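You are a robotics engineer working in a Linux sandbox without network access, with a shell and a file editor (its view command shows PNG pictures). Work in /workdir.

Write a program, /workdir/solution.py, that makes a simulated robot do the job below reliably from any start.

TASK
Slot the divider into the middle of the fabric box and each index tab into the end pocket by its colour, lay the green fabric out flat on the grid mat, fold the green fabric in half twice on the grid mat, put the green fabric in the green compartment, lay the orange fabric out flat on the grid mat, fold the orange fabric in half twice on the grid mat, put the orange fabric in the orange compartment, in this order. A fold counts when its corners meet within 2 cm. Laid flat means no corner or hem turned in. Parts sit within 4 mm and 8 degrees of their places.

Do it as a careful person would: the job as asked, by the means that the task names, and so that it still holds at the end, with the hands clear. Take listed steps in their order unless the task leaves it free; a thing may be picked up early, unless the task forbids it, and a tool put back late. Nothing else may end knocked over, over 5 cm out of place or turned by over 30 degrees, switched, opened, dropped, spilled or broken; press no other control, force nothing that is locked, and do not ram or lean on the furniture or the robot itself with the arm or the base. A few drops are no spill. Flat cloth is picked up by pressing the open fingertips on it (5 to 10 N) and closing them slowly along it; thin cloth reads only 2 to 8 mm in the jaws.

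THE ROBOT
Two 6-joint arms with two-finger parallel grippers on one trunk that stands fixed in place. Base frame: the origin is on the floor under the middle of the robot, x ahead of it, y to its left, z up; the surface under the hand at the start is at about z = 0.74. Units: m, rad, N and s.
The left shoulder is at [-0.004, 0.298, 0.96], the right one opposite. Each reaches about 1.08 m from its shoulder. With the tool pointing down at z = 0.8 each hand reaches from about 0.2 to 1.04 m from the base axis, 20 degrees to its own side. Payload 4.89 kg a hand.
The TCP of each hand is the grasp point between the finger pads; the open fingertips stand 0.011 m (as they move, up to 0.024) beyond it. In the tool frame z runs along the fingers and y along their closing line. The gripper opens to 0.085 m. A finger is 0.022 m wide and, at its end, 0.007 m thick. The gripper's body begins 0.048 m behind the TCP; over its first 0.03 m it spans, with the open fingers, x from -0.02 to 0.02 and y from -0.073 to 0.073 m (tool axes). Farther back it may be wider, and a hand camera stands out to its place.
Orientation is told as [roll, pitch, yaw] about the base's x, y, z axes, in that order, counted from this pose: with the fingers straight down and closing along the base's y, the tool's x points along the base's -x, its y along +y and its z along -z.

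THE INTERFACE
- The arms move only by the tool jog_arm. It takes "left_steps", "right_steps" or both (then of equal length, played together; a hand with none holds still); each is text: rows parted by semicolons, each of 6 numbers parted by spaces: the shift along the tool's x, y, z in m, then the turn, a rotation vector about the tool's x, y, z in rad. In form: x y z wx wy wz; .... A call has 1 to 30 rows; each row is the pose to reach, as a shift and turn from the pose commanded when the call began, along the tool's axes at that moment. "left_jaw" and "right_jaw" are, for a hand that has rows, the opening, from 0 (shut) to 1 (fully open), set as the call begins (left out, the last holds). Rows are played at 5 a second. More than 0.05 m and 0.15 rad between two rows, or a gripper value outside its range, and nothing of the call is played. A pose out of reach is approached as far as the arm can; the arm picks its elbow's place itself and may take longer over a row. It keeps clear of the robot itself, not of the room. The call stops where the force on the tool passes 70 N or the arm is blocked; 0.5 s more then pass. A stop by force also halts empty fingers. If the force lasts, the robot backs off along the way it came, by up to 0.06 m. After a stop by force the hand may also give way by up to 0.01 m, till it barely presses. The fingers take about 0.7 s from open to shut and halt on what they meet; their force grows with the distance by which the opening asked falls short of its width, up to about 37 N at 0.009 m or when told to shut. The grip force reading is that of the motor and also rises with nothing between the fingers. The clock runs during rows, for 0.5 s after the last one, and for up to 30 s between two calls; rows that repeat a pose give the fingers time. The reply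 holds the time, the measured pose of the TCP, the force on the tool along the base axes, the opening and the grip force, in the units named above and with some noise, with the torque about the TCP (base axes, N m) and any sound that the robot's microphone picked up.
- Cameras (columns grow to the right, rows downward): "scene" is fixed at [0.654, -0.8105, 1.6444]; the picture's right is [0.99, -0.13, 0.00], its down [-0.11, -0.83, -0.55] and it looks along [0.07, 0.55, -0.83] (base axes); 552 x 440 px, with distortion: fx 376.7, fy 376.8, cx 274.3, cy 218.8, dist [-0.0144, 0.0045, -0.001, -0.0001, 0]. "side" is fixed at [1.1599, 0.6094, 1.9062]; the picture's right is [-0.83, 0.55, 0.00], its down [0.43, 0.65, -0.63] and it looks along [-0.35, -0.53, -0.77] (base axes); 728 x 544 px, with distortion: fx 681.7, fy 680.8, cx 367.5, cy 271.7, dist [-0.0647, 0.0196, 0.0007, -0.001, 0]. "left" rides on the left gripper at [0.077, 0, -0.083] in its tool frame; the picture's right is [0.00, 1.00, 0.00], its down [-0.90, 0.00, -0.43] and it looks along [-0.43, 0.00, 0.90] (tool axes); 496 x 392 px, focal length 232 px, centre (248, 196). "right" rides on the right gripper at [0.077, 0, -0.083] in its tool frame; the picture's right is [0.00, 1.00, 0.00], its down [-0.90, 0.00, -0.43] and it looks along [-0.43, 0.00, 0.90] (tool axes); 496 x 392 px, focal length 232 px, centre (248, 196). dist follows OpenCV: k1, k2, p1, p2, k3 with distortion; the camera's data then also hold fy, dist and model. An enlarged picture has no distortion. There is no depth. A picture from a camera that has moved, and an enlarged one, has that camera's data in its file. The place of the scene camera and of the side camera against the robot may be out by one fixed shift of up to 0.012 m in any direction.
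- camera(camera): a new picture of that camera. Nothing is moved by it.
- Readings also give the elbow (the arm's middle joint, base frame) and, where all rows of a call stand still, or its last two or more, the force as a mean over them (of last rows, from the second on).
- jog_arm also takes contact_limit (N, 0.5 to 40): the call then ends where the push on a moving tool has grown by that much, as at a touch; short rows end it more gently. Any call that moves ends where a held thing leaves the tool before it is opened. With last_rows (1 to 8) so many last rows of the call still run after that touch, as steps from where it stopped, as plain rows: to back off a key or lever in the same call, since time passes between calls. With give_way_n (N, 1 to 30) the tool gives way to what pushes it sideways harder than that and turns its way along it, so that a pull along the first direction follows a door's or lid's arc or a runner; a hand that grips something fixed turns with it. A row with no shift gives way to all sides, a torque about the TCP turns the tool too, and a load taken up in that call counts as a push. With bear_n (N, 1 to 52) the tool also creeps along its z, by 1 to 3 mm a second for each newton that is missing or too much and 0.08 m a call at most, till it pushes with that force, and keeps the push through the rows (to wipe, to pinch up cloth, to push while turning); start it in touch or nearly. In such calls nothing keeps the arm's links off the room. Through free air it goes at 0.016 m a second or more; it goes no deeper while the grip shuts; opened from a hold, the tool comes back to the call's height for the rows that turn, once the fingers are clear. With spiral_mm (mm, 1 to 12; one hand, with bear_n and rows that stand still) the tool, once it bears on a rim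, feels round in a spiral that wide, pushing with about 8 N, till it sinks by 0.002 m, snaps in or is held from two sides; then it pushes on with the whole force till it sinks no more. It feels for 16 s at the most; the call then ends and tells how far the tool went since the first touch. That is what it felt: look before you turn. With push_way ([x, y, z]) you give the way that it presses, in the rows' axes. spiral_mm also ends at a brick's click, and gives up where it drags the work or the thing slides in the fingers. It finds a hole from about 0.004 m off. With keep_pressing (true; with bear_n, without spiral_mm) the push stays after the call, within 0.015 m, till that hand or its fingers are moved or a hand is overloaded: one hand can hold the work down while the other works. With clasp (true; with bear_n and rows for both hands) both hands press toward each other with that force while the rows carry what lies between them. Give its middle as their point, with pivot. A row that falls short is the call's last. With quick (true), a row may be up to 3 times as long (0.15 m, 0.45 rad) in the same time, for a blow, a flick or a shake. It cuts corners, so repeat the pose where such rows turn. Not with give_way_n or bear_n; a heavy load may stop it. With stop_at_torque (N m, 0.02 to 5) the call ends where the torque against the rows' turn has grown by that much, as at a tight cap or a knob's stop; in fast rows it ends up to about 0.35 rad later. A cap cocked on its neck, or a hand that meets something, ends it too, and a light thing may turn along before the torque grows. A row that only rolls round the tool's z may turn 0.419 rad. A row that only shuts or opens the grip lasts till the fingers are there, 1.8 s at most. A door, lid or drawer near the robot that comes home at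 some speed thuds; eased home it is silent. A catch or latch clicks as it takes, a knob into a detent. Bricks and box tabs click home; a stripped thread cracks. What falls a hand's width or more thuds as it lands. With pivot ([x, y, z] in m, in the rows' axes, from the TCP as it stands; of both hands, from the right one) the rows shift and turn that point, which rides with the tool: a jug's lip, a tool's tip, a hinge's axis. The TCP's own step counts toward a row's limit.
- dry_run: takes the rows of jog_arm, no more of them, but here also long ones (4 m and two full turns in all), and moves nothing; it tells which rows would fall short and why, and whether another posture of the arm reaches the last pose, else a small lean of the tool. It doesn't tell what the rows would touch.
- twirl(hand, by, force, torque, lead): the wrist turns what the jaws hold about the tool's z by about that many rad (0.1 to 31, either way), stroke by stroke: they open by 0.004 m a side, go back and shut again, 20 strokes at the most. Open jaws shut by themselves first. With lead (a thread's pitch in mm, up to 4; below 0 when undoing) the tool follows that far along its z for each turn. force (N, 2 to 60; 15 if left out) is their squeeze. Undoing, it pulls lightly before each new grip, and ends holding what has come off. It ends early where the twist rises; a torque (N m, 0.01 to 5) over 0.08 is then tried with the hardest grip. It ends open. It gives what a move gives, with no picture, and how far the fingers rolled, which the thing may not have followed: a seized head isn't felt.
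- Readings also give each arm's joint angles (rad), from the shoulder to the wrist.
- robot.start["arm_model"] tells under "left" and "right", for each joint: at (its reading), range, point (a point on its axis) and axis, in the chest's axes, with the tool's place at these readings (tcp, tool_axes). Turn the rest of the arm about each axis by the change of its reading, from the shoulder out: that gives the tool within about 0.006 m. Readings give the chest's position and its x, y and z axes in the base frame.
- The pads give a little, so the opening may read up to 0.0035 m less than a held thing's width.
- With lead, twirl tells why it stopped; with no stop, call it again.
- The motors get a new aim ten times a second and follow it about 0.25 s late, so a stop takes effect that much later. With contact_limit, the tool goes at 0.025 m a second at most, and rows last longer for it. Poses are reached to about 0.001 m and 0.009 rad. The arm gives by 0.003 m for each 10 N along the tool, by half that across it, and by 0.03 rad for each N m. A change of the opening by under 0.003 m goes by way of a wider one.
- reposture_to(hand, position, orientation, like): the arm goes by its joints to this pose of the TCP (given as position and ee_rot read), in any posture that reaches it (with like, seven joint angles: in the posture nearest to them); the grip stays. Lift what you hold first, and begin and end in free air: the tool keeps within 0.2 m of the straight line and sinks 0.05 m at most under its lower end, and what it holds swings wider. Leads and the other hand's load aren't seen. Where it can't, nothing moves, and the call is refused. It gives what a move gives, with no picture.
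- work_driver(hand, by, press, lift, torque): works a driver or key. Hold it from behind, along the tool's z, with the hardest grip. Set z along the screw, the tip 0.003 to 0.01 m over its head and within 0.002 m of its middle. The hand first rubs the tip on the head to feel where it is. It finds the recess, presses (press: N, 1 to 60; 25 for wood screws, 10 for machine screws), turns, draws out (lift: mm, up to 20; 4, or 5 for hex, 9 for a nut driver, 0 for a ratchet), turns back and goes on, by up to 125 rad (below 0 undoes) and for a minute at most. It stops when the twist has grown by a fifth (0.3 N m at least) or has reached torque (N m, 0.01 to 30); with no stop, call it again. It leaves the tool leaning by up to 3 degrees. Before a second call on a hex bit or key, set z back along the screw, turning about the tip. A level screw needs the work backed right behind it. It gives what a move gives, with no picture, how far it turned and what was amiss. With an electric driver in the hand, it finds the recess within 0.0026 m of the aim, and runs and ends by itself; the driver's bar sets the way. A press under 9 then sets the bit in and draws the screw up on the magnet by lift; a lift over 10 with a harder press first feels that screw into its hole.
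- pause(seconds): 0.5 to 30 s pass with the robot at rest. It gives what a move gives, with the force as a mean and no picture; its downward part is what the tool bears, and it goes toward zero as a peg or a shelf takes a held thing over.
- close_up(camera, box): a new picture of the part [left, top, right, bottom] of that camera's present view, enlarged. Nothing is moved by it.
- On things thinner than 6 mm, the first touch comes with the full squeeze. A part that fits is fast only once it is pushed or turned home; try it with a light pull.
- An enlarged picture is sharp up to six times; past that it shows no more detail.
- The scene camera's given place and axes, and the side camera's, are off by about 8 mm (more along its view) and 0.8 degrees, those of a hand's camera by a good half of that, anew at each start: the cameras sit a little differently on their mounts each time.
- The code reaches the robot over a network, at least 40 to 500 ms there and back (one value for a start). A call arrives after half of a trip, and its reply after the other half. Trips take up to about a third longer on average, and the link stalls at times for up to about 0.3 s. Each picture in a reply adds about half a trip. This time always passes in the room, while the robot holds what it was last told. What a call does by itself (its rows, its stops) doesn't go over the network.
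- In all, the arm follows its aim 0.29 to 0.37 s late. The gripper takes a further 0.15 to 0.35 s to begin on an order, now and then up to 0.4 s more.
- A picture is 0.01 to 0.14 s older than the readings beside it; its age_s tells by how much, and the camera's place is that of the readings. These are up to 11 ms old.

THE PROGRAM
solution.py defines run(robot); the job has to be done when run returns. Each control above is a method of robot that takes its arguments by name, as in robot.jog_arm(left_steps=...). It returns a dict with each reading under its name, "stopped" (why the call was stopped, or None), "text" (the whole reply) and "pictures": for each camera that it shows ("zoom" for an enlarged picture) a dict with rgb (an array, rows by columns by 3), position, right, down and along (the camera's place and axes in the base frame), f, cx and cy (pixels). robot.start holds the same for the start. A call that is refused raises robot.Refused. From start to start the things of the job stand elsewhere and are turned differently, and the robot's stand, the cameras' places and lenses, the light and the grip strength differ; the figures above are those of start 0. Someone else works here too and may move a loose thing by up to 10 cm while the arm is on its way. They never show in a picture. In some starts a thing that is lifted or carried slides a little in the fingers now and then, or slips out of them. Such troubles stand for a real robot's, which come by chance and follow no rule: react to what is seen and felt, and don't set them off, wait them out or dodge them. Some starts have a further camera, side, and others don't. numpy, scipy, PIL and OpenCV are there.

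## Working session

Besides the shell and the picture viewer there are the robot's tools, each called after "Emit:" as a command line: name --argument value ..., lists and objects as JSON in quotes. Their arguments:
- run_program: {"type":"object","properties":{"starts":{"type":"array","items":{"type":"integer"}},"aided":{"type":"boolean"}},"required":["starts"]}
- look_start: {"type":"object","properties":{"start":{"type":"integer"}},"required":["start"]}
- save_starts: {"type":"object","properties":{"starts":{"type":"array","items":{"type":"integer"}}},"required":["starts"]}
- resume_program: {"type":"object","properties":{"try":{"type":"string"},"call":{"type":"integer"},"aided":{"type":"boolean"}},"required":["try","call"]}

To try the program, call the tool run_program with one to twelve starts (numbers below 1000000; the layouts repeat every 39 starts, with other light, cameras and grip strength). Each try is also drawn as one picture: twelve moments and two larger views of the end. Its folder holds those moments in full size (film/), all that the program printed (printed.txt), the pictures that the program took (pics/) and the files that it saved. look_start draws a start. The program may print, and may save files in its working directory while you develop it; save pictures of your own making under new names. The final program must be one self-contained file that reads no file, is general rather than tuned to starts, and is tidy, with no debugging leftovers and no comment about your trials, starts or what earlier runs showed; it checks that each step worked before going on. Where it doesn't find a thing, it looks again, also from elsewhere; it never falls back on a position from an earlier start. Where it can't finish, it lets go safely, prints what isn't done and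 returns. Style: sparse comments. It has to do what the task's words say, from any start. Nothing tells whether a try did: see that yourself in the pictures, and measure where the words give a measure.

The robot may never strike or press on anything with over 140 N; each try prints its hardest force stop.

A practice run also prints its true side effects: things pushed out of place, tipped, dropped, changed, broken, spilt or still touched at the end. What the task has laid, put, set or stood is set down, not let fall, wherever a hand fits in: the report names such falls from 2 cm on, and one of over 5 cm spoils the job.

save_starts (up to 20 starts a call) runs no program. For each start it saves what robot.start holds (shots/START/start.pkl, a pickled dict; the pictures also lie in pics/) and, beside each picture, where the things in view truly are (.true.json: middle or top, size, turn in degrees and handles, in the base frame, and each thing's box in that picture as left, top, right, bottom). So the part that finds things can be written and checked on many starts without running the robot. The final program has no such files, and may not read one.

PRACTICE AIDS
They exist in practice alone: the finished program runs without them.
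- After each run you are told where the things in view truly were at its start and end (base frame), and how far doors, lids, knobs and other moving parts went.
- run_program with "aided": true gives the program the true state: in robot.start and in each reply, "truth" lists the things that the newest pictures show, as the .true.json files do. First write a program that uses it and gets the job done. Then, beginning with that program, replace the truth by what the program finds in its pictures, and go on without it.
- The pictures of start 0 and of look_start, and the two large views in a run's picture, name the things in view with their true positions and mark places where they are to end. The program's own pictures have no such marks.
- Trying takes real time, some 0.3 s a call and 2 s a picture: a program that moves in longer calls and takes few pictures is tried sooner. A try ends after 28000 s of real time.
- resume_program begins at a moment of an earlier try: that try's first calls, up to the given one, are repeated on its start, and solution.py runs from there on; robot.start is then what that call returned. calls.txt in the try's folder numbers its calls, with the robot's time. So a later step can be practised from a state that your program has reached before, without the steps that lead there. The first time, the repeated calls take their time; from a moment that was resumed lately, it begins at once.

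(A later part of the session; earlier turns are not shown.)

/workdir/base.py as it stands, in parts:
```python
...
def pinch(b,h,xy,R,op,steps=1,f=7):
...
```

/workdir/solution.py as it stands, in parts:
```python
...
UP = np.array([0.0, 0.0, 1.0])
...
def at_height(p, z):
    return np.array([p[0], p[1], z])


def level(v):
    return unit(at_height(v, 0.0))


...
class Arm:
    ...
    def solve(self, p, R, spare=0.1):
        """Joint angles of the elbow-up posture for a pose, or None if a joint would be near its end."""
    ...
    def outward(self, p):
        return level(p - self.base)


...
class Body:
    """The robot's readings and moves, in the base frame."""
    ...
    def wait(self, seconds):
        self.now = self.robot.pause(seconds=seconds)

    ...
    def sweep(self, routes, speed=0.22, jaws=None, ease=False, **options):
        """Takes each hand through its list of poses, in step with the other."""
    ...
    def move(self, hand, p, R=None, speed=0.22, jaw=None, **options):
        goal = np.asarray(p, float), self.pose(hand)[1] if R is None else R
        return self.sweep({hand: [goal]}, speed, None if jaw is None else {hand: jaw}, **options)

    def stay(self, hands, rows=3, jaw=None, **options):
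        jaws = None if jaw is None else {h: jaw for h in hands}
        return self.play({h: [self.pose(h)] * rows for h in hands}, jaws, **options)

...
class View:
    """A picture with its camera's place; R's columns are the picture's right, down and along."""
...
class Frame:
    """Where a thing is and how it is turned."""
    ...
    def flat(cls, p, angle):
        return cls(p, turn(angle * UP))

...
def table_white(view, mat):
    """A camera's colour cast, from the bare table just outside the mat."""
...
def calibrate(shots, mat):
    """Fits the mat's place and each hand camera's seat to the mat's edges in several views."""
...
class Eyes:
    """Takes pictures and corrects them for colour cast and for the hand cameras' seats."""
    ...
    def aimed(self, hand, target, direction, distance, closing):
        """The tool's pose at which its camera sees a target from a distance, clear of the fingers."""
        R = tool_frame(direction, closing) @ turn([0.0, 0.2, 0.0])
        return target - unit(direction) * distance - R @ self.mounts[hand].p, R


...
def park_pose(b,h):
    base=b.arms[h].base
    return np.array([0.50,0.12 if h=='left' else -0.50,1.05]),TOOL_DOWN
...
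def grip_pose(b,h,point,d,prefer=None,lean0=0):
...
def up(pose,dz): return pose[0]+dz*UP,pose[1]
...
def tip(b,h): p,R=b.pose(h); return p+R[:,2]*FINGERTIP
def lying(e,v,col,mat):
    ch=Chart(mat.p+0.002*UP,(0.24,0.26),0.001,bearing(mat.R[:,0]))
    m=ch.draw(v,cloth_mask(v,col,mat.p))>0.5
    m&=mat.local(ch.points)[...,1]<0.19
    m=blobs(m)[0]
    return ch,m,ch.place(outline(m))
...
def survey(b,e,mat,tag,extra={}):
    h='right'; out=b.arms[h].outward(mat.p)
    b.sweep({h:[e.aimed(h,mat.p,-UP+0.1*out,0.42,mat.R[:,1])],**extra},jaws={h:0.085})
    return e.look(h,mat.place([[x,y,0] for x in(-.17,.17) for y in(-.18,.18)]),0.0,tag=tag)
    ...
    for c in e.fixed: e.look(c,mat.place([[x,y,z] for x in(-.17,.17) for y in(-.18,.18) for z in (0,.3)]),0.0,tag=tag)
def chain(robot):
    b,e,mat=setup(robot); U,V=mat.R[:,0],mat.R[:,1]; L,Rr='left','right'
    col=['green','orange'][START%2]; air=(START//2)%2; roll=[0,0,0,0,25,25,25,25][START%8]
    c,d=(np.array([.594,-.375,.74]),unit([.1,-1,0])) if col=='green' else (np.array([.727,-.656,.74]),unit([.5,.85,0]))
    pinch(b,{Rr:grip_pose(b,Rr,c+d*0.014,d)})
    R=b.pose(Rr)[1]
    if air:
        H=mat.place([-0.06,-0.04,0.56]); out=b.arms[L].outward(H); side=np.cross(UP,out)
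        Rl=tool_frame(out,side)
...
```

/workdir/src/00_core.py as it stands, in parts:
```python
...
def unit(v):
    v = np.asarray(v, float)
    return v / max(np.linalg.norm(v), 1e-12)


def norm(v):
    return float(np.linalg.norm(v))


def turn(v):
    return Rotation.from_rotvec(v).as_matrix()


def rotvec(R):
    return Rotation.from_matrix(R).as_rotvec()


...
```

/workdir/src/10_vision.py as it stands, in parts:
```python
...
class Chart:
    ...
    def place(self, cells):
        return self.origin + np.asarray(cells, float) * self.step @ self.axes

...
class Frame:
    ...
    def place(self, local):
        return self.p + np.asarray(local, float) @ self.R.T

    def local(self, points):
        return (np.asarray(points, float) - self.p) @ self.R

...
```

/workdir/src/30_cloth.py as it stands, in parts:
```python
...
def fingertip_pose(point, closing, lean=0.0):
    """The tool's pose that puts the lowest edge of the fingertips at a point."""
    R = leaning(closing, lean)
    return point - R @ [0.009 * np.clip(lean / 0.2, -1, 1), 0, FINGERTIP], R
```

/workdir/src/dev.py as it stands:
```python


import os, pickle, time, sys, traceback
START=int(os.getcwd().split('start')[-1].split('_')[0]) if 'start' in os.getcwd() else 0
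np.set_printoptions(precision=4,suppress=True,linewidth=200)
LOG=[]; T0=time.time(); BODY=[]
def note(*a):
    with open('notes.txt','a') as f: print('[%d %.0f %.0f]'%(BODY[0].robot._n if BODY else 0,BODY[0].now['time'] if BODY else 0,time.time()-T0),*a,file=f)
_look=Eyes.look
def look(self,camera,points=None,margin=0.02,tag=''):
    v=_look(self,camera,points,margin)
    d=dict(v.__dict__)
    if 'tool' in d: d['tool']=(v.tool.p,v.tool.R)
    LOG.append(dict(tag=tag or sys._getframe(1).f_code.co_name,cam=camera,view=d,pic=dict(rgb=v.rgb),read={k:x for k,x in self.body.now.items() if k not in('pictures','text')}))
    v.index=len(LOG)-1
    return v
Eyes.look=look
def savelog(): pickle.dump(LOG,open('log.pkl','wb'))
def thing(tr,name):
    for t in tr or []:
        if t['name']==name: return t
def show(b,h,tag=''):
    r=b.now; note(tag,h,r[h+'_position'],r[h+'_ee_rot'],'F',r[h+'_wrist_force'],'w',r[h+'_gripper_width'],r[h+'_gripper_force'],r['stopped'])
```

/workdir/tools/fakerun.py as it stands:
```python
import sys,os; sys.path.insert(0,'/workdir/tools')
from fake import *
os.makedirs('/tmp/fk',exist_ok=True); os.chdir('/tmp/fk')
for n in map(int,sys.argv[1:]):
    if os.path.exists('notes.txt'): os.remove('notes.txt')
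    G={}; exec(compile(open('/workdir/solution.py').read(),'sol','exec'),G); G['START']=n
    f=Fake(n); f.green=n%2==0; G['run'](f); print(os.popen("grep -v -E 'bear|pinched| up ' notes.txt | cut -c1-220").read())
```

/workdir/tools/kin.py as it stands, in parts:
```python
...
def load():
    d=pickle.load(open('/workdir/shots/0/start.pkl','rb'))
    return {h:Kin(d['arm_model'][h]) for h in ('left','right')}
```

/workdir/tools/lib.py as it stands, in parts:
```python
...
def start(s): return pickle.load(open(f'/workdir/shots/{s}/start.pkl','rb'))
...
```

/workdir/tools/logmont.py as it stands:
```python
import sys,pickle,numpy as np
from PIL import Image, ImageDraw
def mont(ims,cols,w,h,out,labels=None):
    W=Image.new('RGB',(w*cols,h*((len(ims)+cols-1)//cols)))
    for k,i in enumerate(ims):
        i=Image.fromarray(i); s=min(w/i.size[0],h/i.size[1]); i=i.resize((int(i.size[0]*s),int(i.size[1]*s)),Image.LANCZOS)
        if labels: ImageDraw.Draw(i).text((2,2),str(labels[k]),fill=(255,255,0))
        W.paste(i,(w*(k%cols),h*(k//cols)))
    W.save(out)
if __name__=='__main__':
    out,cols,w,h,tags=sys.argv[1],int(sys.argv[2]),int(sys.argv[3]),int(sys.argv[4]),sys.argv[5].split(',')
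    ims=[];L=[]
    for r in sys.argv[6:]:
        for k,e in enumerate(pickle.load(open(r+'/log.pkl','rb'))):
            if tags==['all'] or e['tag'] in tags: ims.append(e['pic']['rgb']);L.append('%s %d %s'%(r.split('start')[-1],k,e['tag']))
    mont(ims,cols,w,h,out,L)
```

View /workdir/view/a.png

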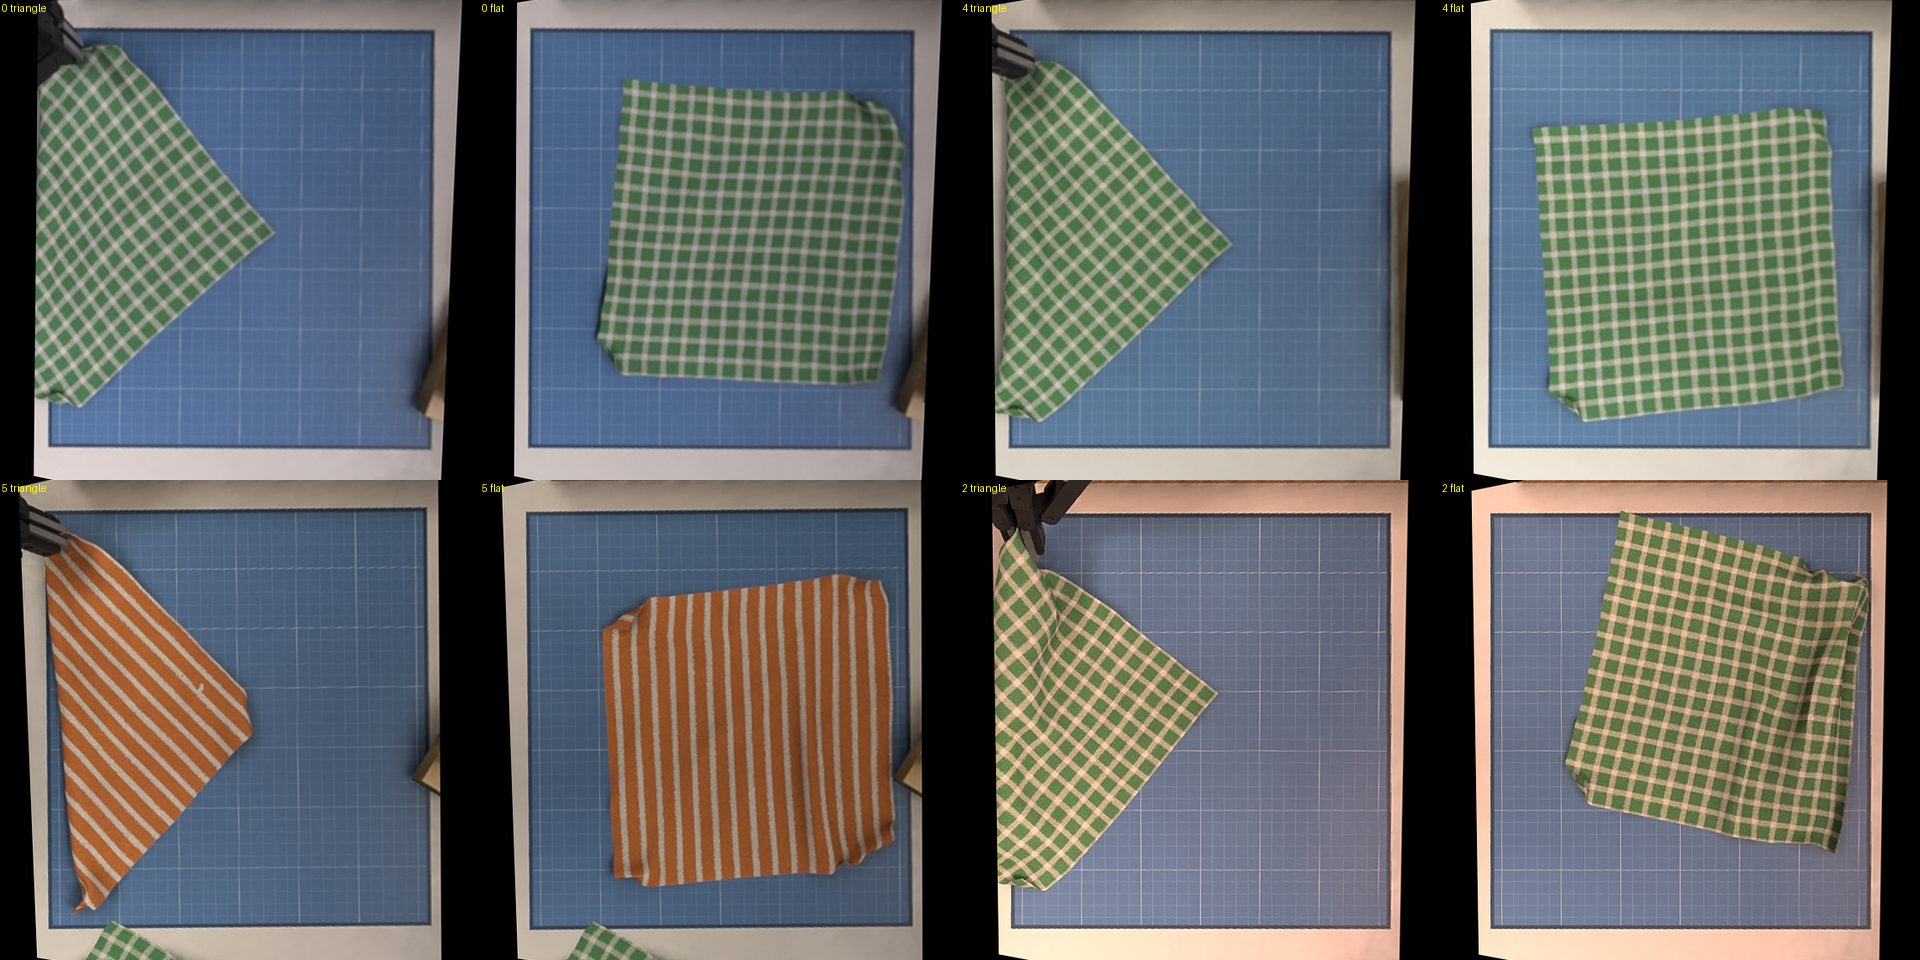

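View /workdir/view/b.png

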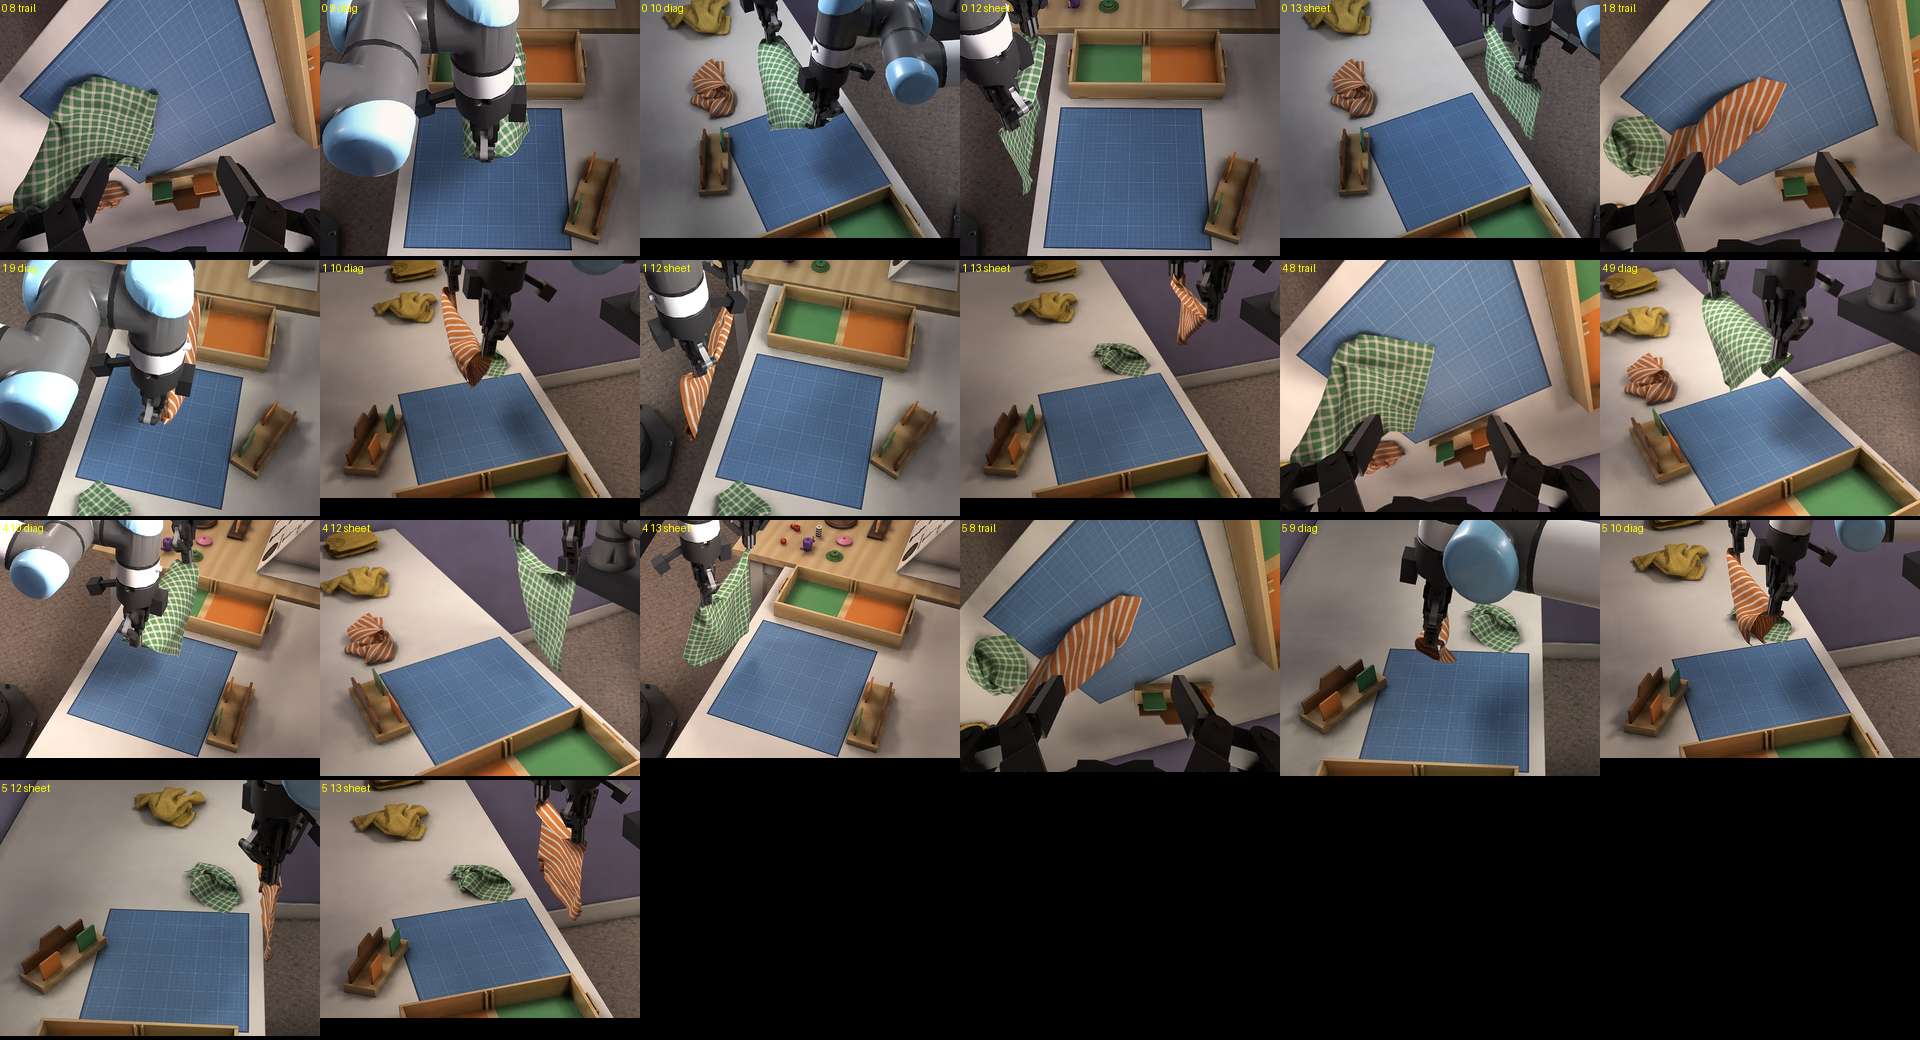

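```bash
cd /workdir && tail -5 runs/006_start4/calls.txt | cut -c1-200; python3 - <<'E'
s=open('body.py').read()
i=s.index('def chain(robot):')
open('src/dev2.py','w').write(s[:i])
open('old_chain.py','w').write(s[i:])
E
cat >> src/dev2.py <<'E'
def resume(robot,run):
    class P: start=pickle.load(open(f'/workdir/shots/{START}/start.pkl','rb'))
    b=Body(P); e=Eyes(b); b.robot=robot; BODY.append(b)
    shots=[]
    for x in pickle.load(open(f'/workdir/runs/{run}/log.pkl','rb')):
        if x['tag']=='cal':
            v=View.__new__(View); v.__dict__.update(x['view']); M=Frame.flat([.725,-.226,.74],np.radians(-9))
            if x['cam'] not in e.white: e.white[x['cam']]=table_white(v,M)
            v.white=e.white[x['cam']]; shots.append((x['cam'],v))
    mat,e.seats=calibrate(shots,M)
    for c in e.fixed: e.white[c]=table_white(e.first[c],mat)
    b.wait(0.5)
    return b,e,mat
def peek(b,e,h,point,d,dist,size,tag,closing=None):
    if closing is None: closing=np.cross(UP,b.arms[h].outward(point))
    for c in (closing,-closing):
        p,R=e.aimed(h,point,d,dist,c)
        if b.arms[h].solve(p,R) is not None: break
    else: note('peek unreachable',tag); return
    b.move(h,p,R,jaw=0.085)
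    return e.look(h,[point],size,tag=tag)
def quad(C):
    box=cv2.boxPoints(cv2.minAreaRect(C[:,:2].astype(np.float32)))
    return np.c_[box,np.full(4,C[0,2])]
E
cat > body.py <<'E'
def chain(robot):
    b,e,mat=resume(robot,'006_start4'); U,V=mat.R[:,0],mat.R[:,1]; L,Rr='left','right'
    v=survey(b,e,mat,'flat'); ch,m,C=lying(e,v,'green',mat); Q=quad(C); c=Q.mean(0)
    K={(int(np.sign((q-c)@U)),int(np.sign((q-c)@V))):q for q in Q}
    for k,q in K.items():
        d=level(c-q); t=q+d*0.015
        peek(b,e,Rr,t,-UP+0.05*U,0.16,0.04,'top%d%d'%k)
        peek(b,e,Rr,t,-UP+1.0*U,0.2,0.035,'slant%d%d'%k)
    q=K[-1,1]; d=level(c-q); t=at_height(q+d*0.013,mat.p[2])
    pose=grip_pose(b,Rr,t,d)
    b.sweep({Rr:[up(pose,0.07)]},jaws={Rr:0.036})
    s=np.cross(UP,d); s*=np.sign(s@U); 
    peek(b,e,L,t,-0.55*UP+s,0.24,0.04,'w0',np.cross(UP,s))
    W=lambda tag: e.look(L,[t+0.01*UP],0.04,tag=tag)
    b.sweep({Rr:[up(pose,0.006)]},speed=0.12); b.stay([Rr],4,bear_n=7); W('bear')
    for j in (0.026,0.016,0.008,0): b.stay([Rr],3,jaw=j,bear_n=7); W('close%.3f'%j); show(b,Rr)
    b.move(Rr,b.pose(Rr)[0]+0.03*UP); W('up'); show(b,Rr)
    b.move(Rr,b.pose(Rr)[0]-0.027*UP); W('down')
    b.stay([Rr],3,jaw=0.03); W('open'); b.move(Rr,b.pose(Rr)[0]+0.05*UP); W('off'); b.wait(3); W('off3')
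    peek(b,e,Rr,t,-UP+0.05*U,0.16,0.04,'top')
def run(robot):
    try: chain(robot)
    except Exception: note(traceback.format_exc())
    savelog()
E
cat > mk.sh <<'E'
cd /workdir; cat src/[0-9]*.py src/dev.py src/dev2.py ${1:-body.py} > solution.py; python3 -m pyflakes solution.py 2>/dev/null | grep -i undefined; python3 -m py_compile solution.py
E
sh mk.sh
```

```text
57 128.3 s jog_arm
58 130.4 s jog_arm
59 132.0 s jog_arm
60 135.3 s jog_arm
61 135.8 s close_up
```

Emit:
resume_program --try "006_start4" --call 61

```text
start 4: the program ran to its end; ended at 199 s after 41 calls; force stops 0; side effects: none; picture: runs/007_start4/film.png
truly, at the start (base frame, m): divider middle [0.938, -0.302, 0.779], turned -98.0 degrees; green index tab middle [0.887, -0.345, 0.774], turned -98.0 degrees; orange index tab middle [0.901, -0.246, 0.774], turned -98.0 degrees; green fabric middle [0.621, -0.487, 0.755]; grid mat top [0.725, -0.226, 0.74], turned -99.0 degrees; green compartment top [0.719, 0.069, 0.746], turned -99.0 degrees; orange fabric middle [0.807, -0.548, 0.756]; orange compartment top [0.891, 0.042, 0.746], turned -99.0 degrees; fabric box middle [0.805, 0.055, 0.765], turned -99.0 degrees; doll bodice middle [0.655, 0.319, 0.758], turned -119.0 degrees; hat bobble middle [0.576, 0.332, 0.749], turned -99.0 degrees; doll hat middle [0.743, 0.3, 0.748], turned -99.0 degrees
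truly, at the end (base frame, m): divider middle [0.938, -0.302, 0.779], turned -98.0 degrees; green index tab middle [0.887, -0.345, 0.774], turned -98.0 degrees; orange index tab middle [0.901, -0.246, 0.774], turned -98.0 degrees; green fabric middle [0.717, -0.132, 0.749]; grid mat top [0.725, -0.226, 0.74], turned -99.0 degrees; green compartment top [0.719, 0.069, 0.746], turned -99.0 degrees; orange fabric middle [0.807, -0.548, 0.756]; orange compartment top [0.891, 0.042, 0.746], turned -99.0 degrees; fabric box middle [0.805, 0.055, 0.765], turned -99.0 degrees; doll bodice middle [0.655, 0.319, 0.758], turned -119.0 degrees; doll hat middle [0.743, 0.3, 0.748], turned -99.0 degrees; hat bobble middle [0.576, 0.332, 0.749], turned -99.0 degrees; divider block middle [0.916, -0.299, 0.75], turned -98.0 degrees; striped doll stocking middle [0.677, 0.397, 0.758], turned -99.0 degrees; doll shoe middle [0.596, 0.419, 0.747], turned -129.0 degrees; doll flounce middle [0.761, 0.383, 0.747], turned -99.0 degrees
```

```bash
cd /workdir; cat runs/007_start4/notes.txt | cut -c1-200;  python3 tools/logmont.py view/a.png 5 380 380 all runs/007_start4
```

```text
[12 152 362] peek unreachable top1-1
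[14 155 366] peek unreachable top11
[24 171 389]  right [0.6009, -0.0567, 0.7637] [0.0, 0.0, 1.147] F [-1.2, -0.9, 5.0] w 0.0266 1.8 None
[26 175 393]  right [0.6007, -0.0569, 0.7642] [0.0, 0.002, 1.147] F [-1.4, -1.3, 7.9] w 0.0159 1.5 None
[28 178 399]  right [0.6009, -0.057, 0.7642] [0.0, 0.0, 1.147] F [-1.8, -0.1, 5.7] w 0.0071 1.0 None
[30 181 403]  right [0.6006, -0.0569, 0.7638] [0.0, 0.0, 1.147] F [-1.0, -0.8, 8.3] w 0.0001 17.6 None
[32 183 407]  right [0.6015, -0.0572, 0.7922] [0.0, 0.0, 1.147] F [0.0, 0.2, 0.6] w 0.0001 18.0 None
```

View /workdir/view/a.png

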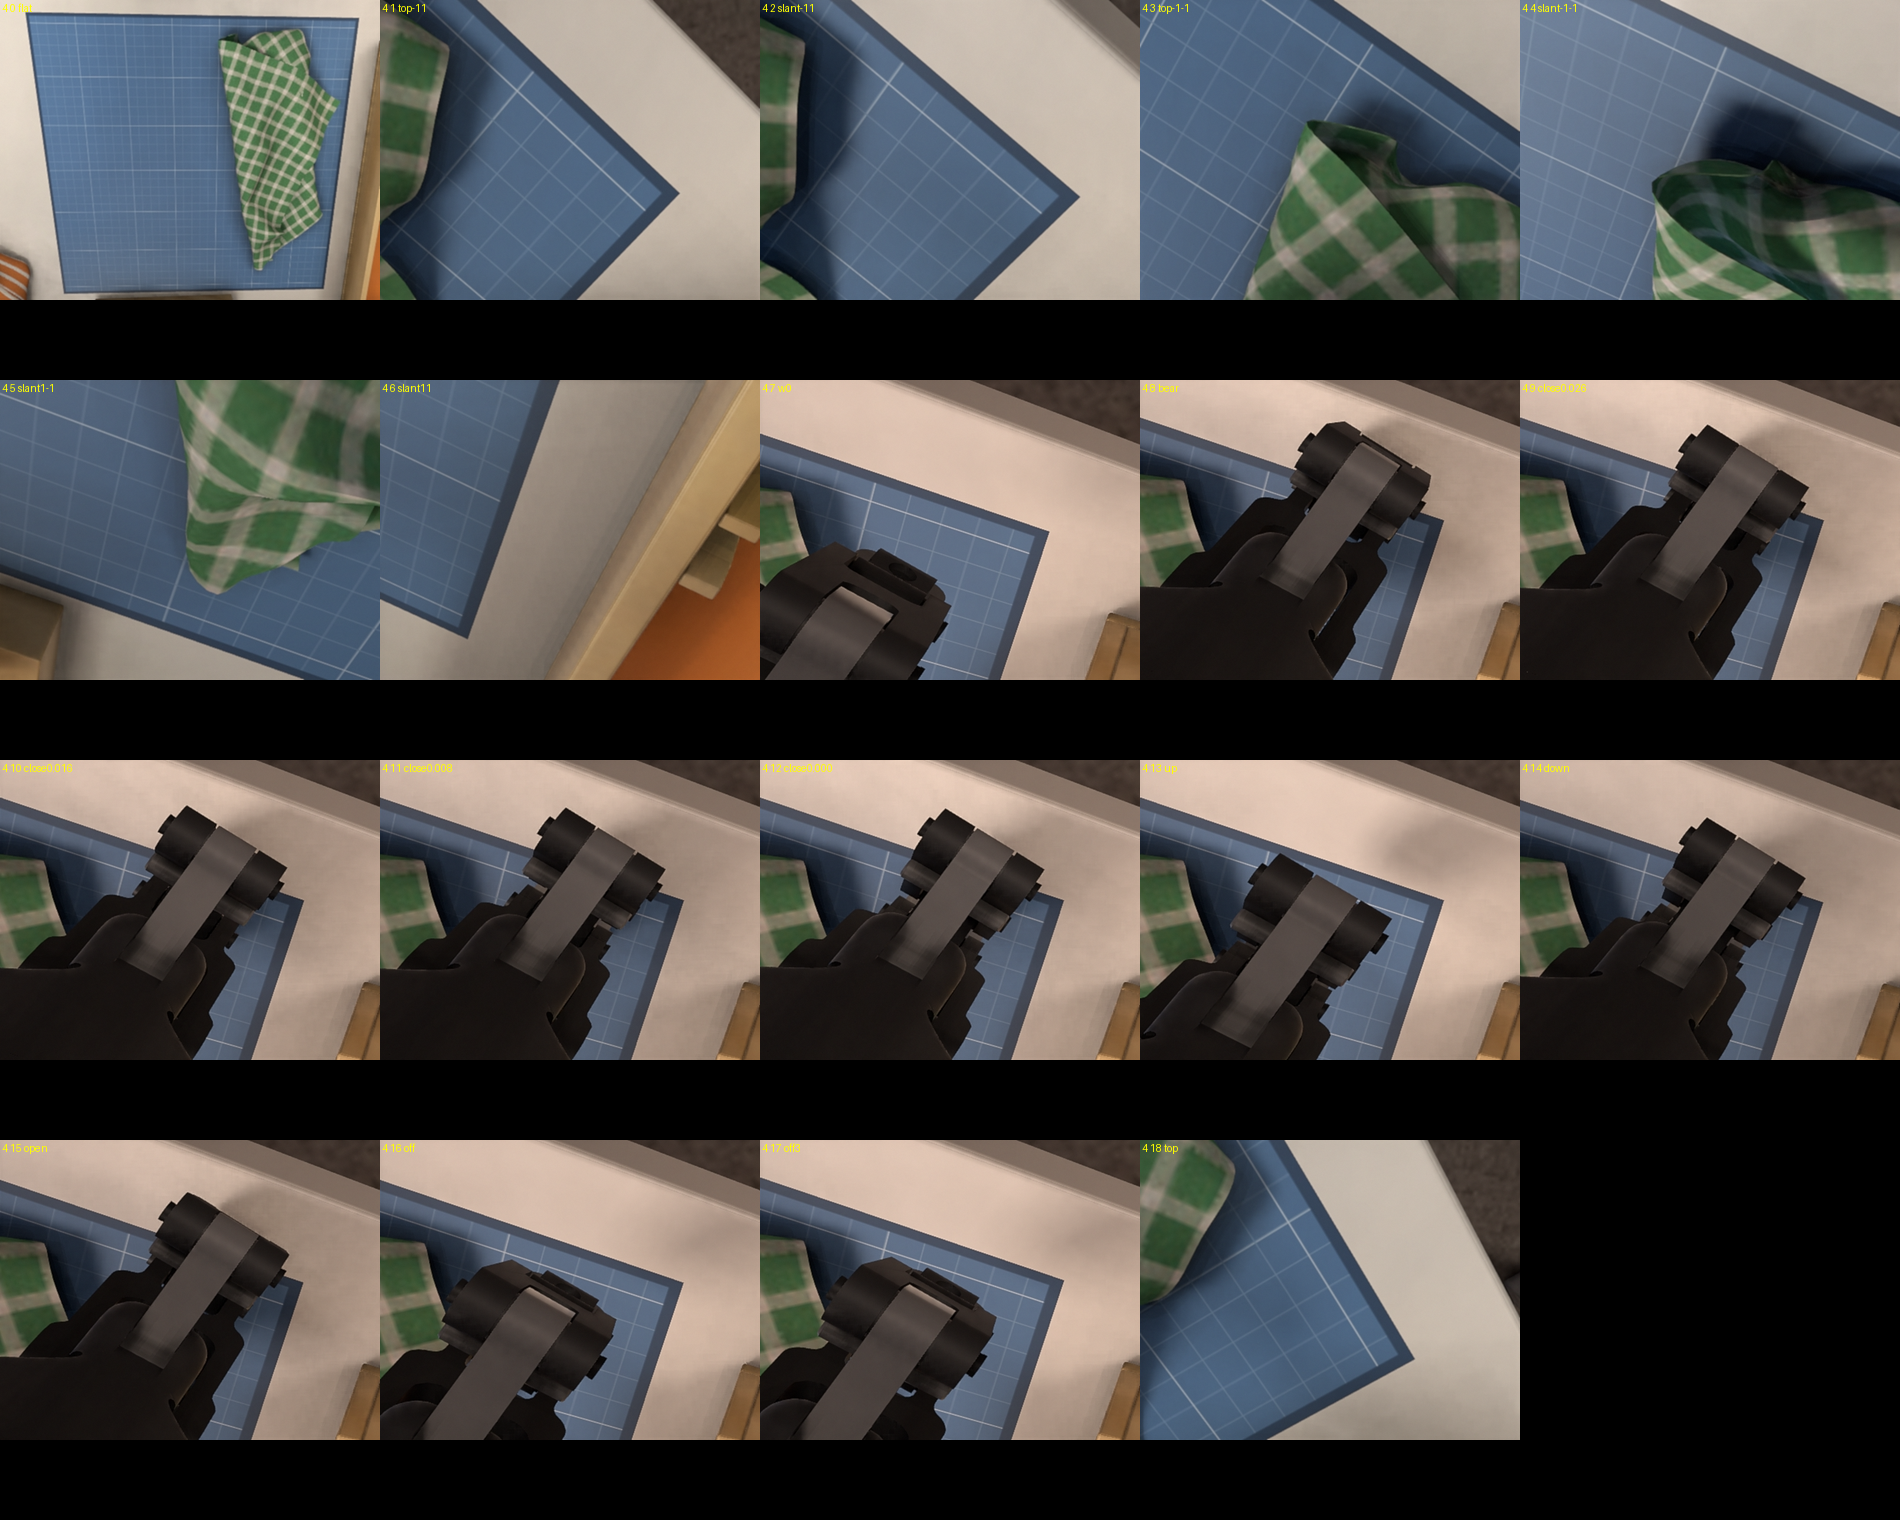

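View /workdir/runs/007_start4/film.png

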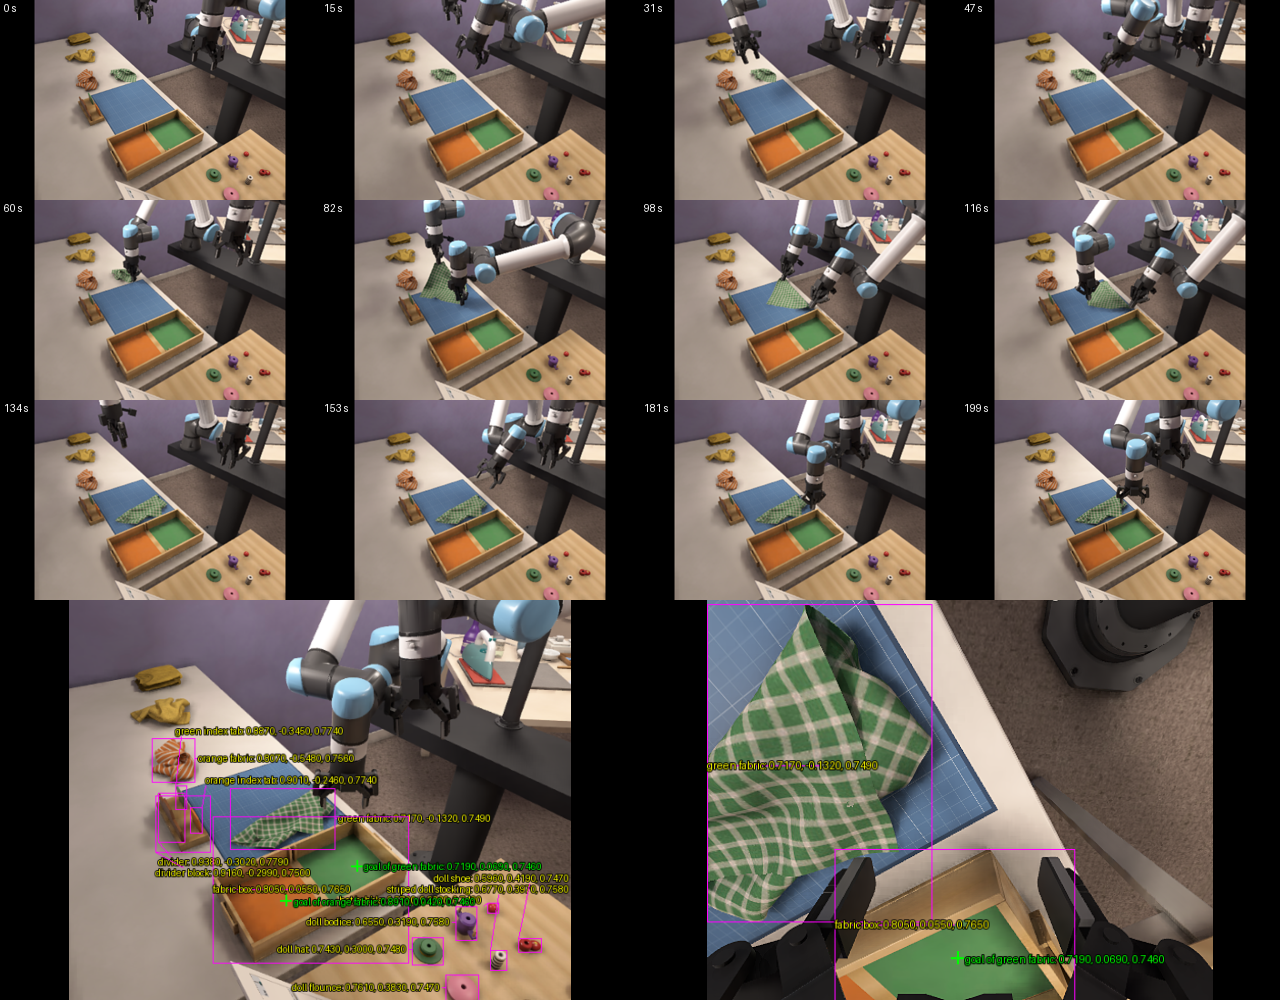

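```bash
cd /workdir && ls runs/007_start4 runs/007_start4/film; paste <(cut -c1-40 runs/006_start4/calls.txt) <(cut -c1-40 runs/007_start4/calls.txt) | sed -n '25,64p'
```

```text
runs/007_start4:
calls.txt
film
film.png
log.pkl
notes.txt
pics
printed.txt
solution.py

runs/007_start4/film:
00_0s.png
01_15s.png
02_31s.png
03_47s.png
04_60s.png
05_82s.png
06_98s.png
07_116s.png
08_134s.png
09_153s.png
10_181s.png
11_199s.png
25 49.9 s camera	25 48.8 s camera
26 54.5 s jog_arm	26 53.3 s jog_arm
27 56.3 s jog_arm	27 54.9 s jog_arm
28 58.4 s jog_arm	28 57.0 s jog_arm
29 61.0 s jog_arm	29 59.6 s jog_arm
30 62.5 s jog_arm	30 60.9 s jog_arm
31 68.4 s jog_arm	31 66.8 s jog_arm
32 73.3 s jog_arm	32 71.4 s jog_arm
33 76.5 s jog_arm	33 75.2 s jog_arm
34 77.1 s camera	34 75.5 s camera
35 79.5 s jog_arm	35 78.0 s jog_arm
36 81.3 s jog_arm	36 79.7 s jog_arm
37 83.3 s jog_arm	37 81.8 s jog_arm
38 85.9 s jog_arm	38 84.3 s jog_arm
39 87.4 s jog_arm	39 86.6 s jog_arm
40 90.7 s jog_arm	40 89.9 s jog_arm
41 91.3 s close_up	41 90.2 s close_up
42 92.0 s close_up	42 90.9 s close_up
43 94.4 s jog_arm	43 93.5 s jog_arm
44 98.7 s jog_arm	44 97.8 s jog_arm
45 100.7 s jog_arm	45 99.6 s jog_arm
46 102.2 s jog_arm	46 101.1 s jog_arm
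47 104.9 s jog_arm	47 103.8 s jog_arm
48 105.4 s close_up	48 104.0 s close_up
49 109.3 s jog_arm	49 107.9 s jog_arm
50 111.1 s jog_arm	50 109.7 s jog_arm
51 113.0 s jog_arm	51 111.3 s jog_arm
52 115.8 s jog_arm	52 114.1 s jog_arm
53 117.2 s jog_arm	53 115.8 s jog_arm
54 121.8 s jog_arm	54 120.1 s jog_arm
55 122.3 s close_up	55 120.6 s close_up
56 123.0 s close_up	56 121.3 s close_up
57 128.3 s jog_arm	57 126.4 s jog_arm
58 130.4 s jog_arm	58 128.4 s jog_arm
59 132.0 s jog_arm	59 129.9 s jog_arm
60 135.3 s jog_arm	60 134.1 s jog_arm
61 135.8 s close_up	61 134.3 s close_up
	62 137.1 s pause
	63 138.6 s jog_arm
	64 139.1 s close_up
```

```bash
cd /workdir && cat >> src/dev2.py <<'E'
_play=Body.play
def play(self,paths,jaws=None,**o):
    r=_play(self,paths,jaws,**o)
    for h,pa in paths.items():
        p,R=self.pose(h); dp=norm(p-pa[-1][0]); dr=norm(rotvec(R.T@pa[-1][1]))
        if r or ((dp>0.006 or dr>0.04) and 'bear_n' not in o and 'contact_limit' not in o): note('OFF',h,'%.4f %.3f'%(dp,dr),r,self.now['text'][:200].replace('\n',' '))
    return r
Body.play=play
def quick_setup(robot):
    b=Body(robot); BODY.append(b); e=Eyes(b); mat=Frame.flat([.725,-.226,.74],np.radians(-9))
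    for c in e.fixed: e.white[c]=table_white(e.first[c],mat)
    shots=[]; h='right'; out=b.arms[h].outward(mat.p); side=np.cross(UP,out)
    for k,(tilt,az,roll,dist) in enumerate([(5,0,0,.42),(15,60,-80,.33),(15,-70,80,.36)]):
        d=-UP*np.cos(np.radians(tilt))+turn(UP*np.radians(az))@out*np.sin(np.radians(tilt))
        p,R=e.aimed(h,mat.p,d,dist,turn(UP*np.radians(roll))@side)
        b.sweep({h:[(p,R)],'left':[park_pose(b,'left')]})
        v=e.look(h,tag='cal')
        if k==0: v.white=e.white[h]=table_white(v,mat)
        v.white=e.white[h]; shots.append((h,v))
    mat,seats=calibrate(shots,mat); e.seats.update(seats); mat.p[2]=0.74
    return b,e,mat
def tips(C,span=0.025,limit=2.0):
    n=int(span/0.001); a=np.roll(C,n,0)-C; c=np.roll(C,-n,0)-C
    ang=np.arccos(np.clip((a*c).sum(1)/np.linalg.norm(a,axis=1)/np.linalg.norm(c,axis=1),-1,1))
    area=np.sum(C[:,0]*np.roll(C[:,1],-1)-C[:,1]*np.roll(C[:,0],-1))
    ang[np.cross(c,a)[:,2]*area<0]=9
    out=[]
    for k in np.argsort(ang):
        if ang[k]>limit: break
        if all(norm(C[k]-q[0])>0.05 for q in out): out.append((C[k],level(unit(a[k])+unit(c[k])),ang[k]))
    return out
E
cat > body.py <<'E'
def chain(robot):
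    b,e,mat=quick_setup(robot); U,V=mat.R[:,0],mat.R[:,1]; h='right'
    rv,pv=START%3,(START//3)%4
    op,ins,across=[(.036,.013,0),(.024,.012,0),(.05,.02,0),(.036,.026,1)][pv]
    def grab(c,d):
        pinch(b,{h:grip_pose(b,h,at_height(c+d*ins,.74),np.cross(UP,d) if across else d)},op)
    def shots(tag,t):
        p,R=b.pose(h); b.move(h,p+0.06*UP,jaw=0.085); e.look(h,[t],0.035,tag=tag+'top')
        for lean in (0.6,0.4):
            pose=fingertip_pose(t+0.055*UP,R[:,1],lean)
            if b.arms[h].solve(*pose) is not None: b.move(h,*pose); e.look(h,[t],0.035,tag=tag+'side'); break
    def release(tag,d):
        p,R=b.pose(h); t=at_height(tip(b,h),.742); pw=list(map(float,R.T@-UP))
        b.move(h,p+(0.744-tip(b,h)[2])*UP,speed=0.1); p,R=b.pose(h)
        if rv==0: b.stay([h],3,jaw=0.03)
        else:
            f,w=[(3,.036),(7,.05)][rv-1]
            b.stay([h],2,bear_n=f,push_way=pw); p,R=b.pose(h); s=0 if across else w/2
            b.play({h:[(p-d*s*k,R) for k in (0,.3,.7,1,1)]},{h:w},bear_n=f,push_way=pw)
        b.move(h,b.pose(h)[0]+0.015*UP); shots(tag,t)
    c,d=np.array([.594,-.375,.74]),unit([.1,-1,0])
    grab(c,d); R=b.pose(h)[1]; cl=U if across else V
    b.sweep({h:[(at_height(tip(b,h),1.1),R),fingertip_pose(mat.place([0,0.15,0.35]),cl)]},ease=True)
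    b.sweep({h:[fingertip_pose(mat.place([0,0.12,0.32]),cl),fingertip_pose(mat.place([0,-0.14,0.06]),cl),fingertip_pose(mat.place([0,-0.19,0.01]),cl)]},speed=0.12)
    A=tip(b,h); release('A',V)
    v=survey(b,e,mat,'flat'); ch,m,C=lying(e,v,'green',mat)
    for i,(c,d,a) in enumerate([t for t in tips(C) if norm(t[0]-A)>0.08][:3]):
        note('corner',i,mat.local(c),a)
        try: grab(c,d)
        except Trouble as t: note(t); continue
        p,R=b.pose(h); b.move(h,p-d*0.005+0.03*UP); b.wait(2); b.move(h,p-d*0.015-0.02*UP); show(b,h,'held')
        release('B',d)
    survey(b,e,mat,'flat')
def run(robot):
    try: chain(robot)
    except Exception: note(traceback.format_exc())
    savelog()
E
sh mk.sh; python3 tools/fakerun.py 0 10 2>&1 | tail -20
```

```text
[22 39 2] corner 0 [-0.031 -0.079  0.002] 1.5699282714573717
[30 52 2] held right [np.float64(0.6816753787030667), np.float64(-0.30116814830895405), np.float64(0.7805003581034735)] [np.float64(3.939897448373975e-06), np.float64(-1.5621266789000998e-06), np.float64(-0.1778235096325
[37 58 2] corner 1 [-0.109  0.001  0.002] 1.6142472221864244
[45 72 2] held right [np.float64(0.6155283980946863), np.float64(-0.20762962249314432), np.float64(0.7804955409112643)] [np.float64(4.625712335615262e-06), np.float64(-7.033986573201645e-07), np.float64(1.392080306070822
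[52 79 3] corner 2 [-0.03   0.078  0.002] 1.6226116074441166
[60 93 3] held right [np.float64(0.7078670999353143), np.float64(-0.14230560982476326), np.float64(0.7805047043832173)] [np.float64(-5.316256353193882e-08), np.float64(-1.0670443946203534e-06), np.float64(-0.154333088761

[23 44 2] corner 0 [ 0.049 -0.001  0.002] 1.5422326689561372
[31 57 2] held right [np.float64(0.7623798761256471), np.float64(-0.23277888910916253), np.float64(0.7805044990962204)] [np.float64(3.1804924297829107e-06), np.float64(-3.4780333058037627e-07), np.float64(-0.170829571660
[39 65 2] corner 1 [-0.03  -0.079  0.002] 1.5930148921216123
[47 79 2] held right [np.float64(0.6846247219958956), np.float64(-0.2884962522953697), np.float64(0.7805019553924891)] [np.float64(4.714774094471963e-07), np.float64(8.785330660732171e-07), np.float64(1.425352860628513)]
[55 87 3] corner 2 [-0.029  0.079  0.002] 1.6162196062164733
[63 100 3] held right [np.float64(0.7066892581353907), np.float64(-0.15429941739601086), np.float64(0.7805009816068005)] [np.float64(3.825165203807934e-06), np.float64(-2.687632236764159e-06), np.float64(1.39152810034537
```

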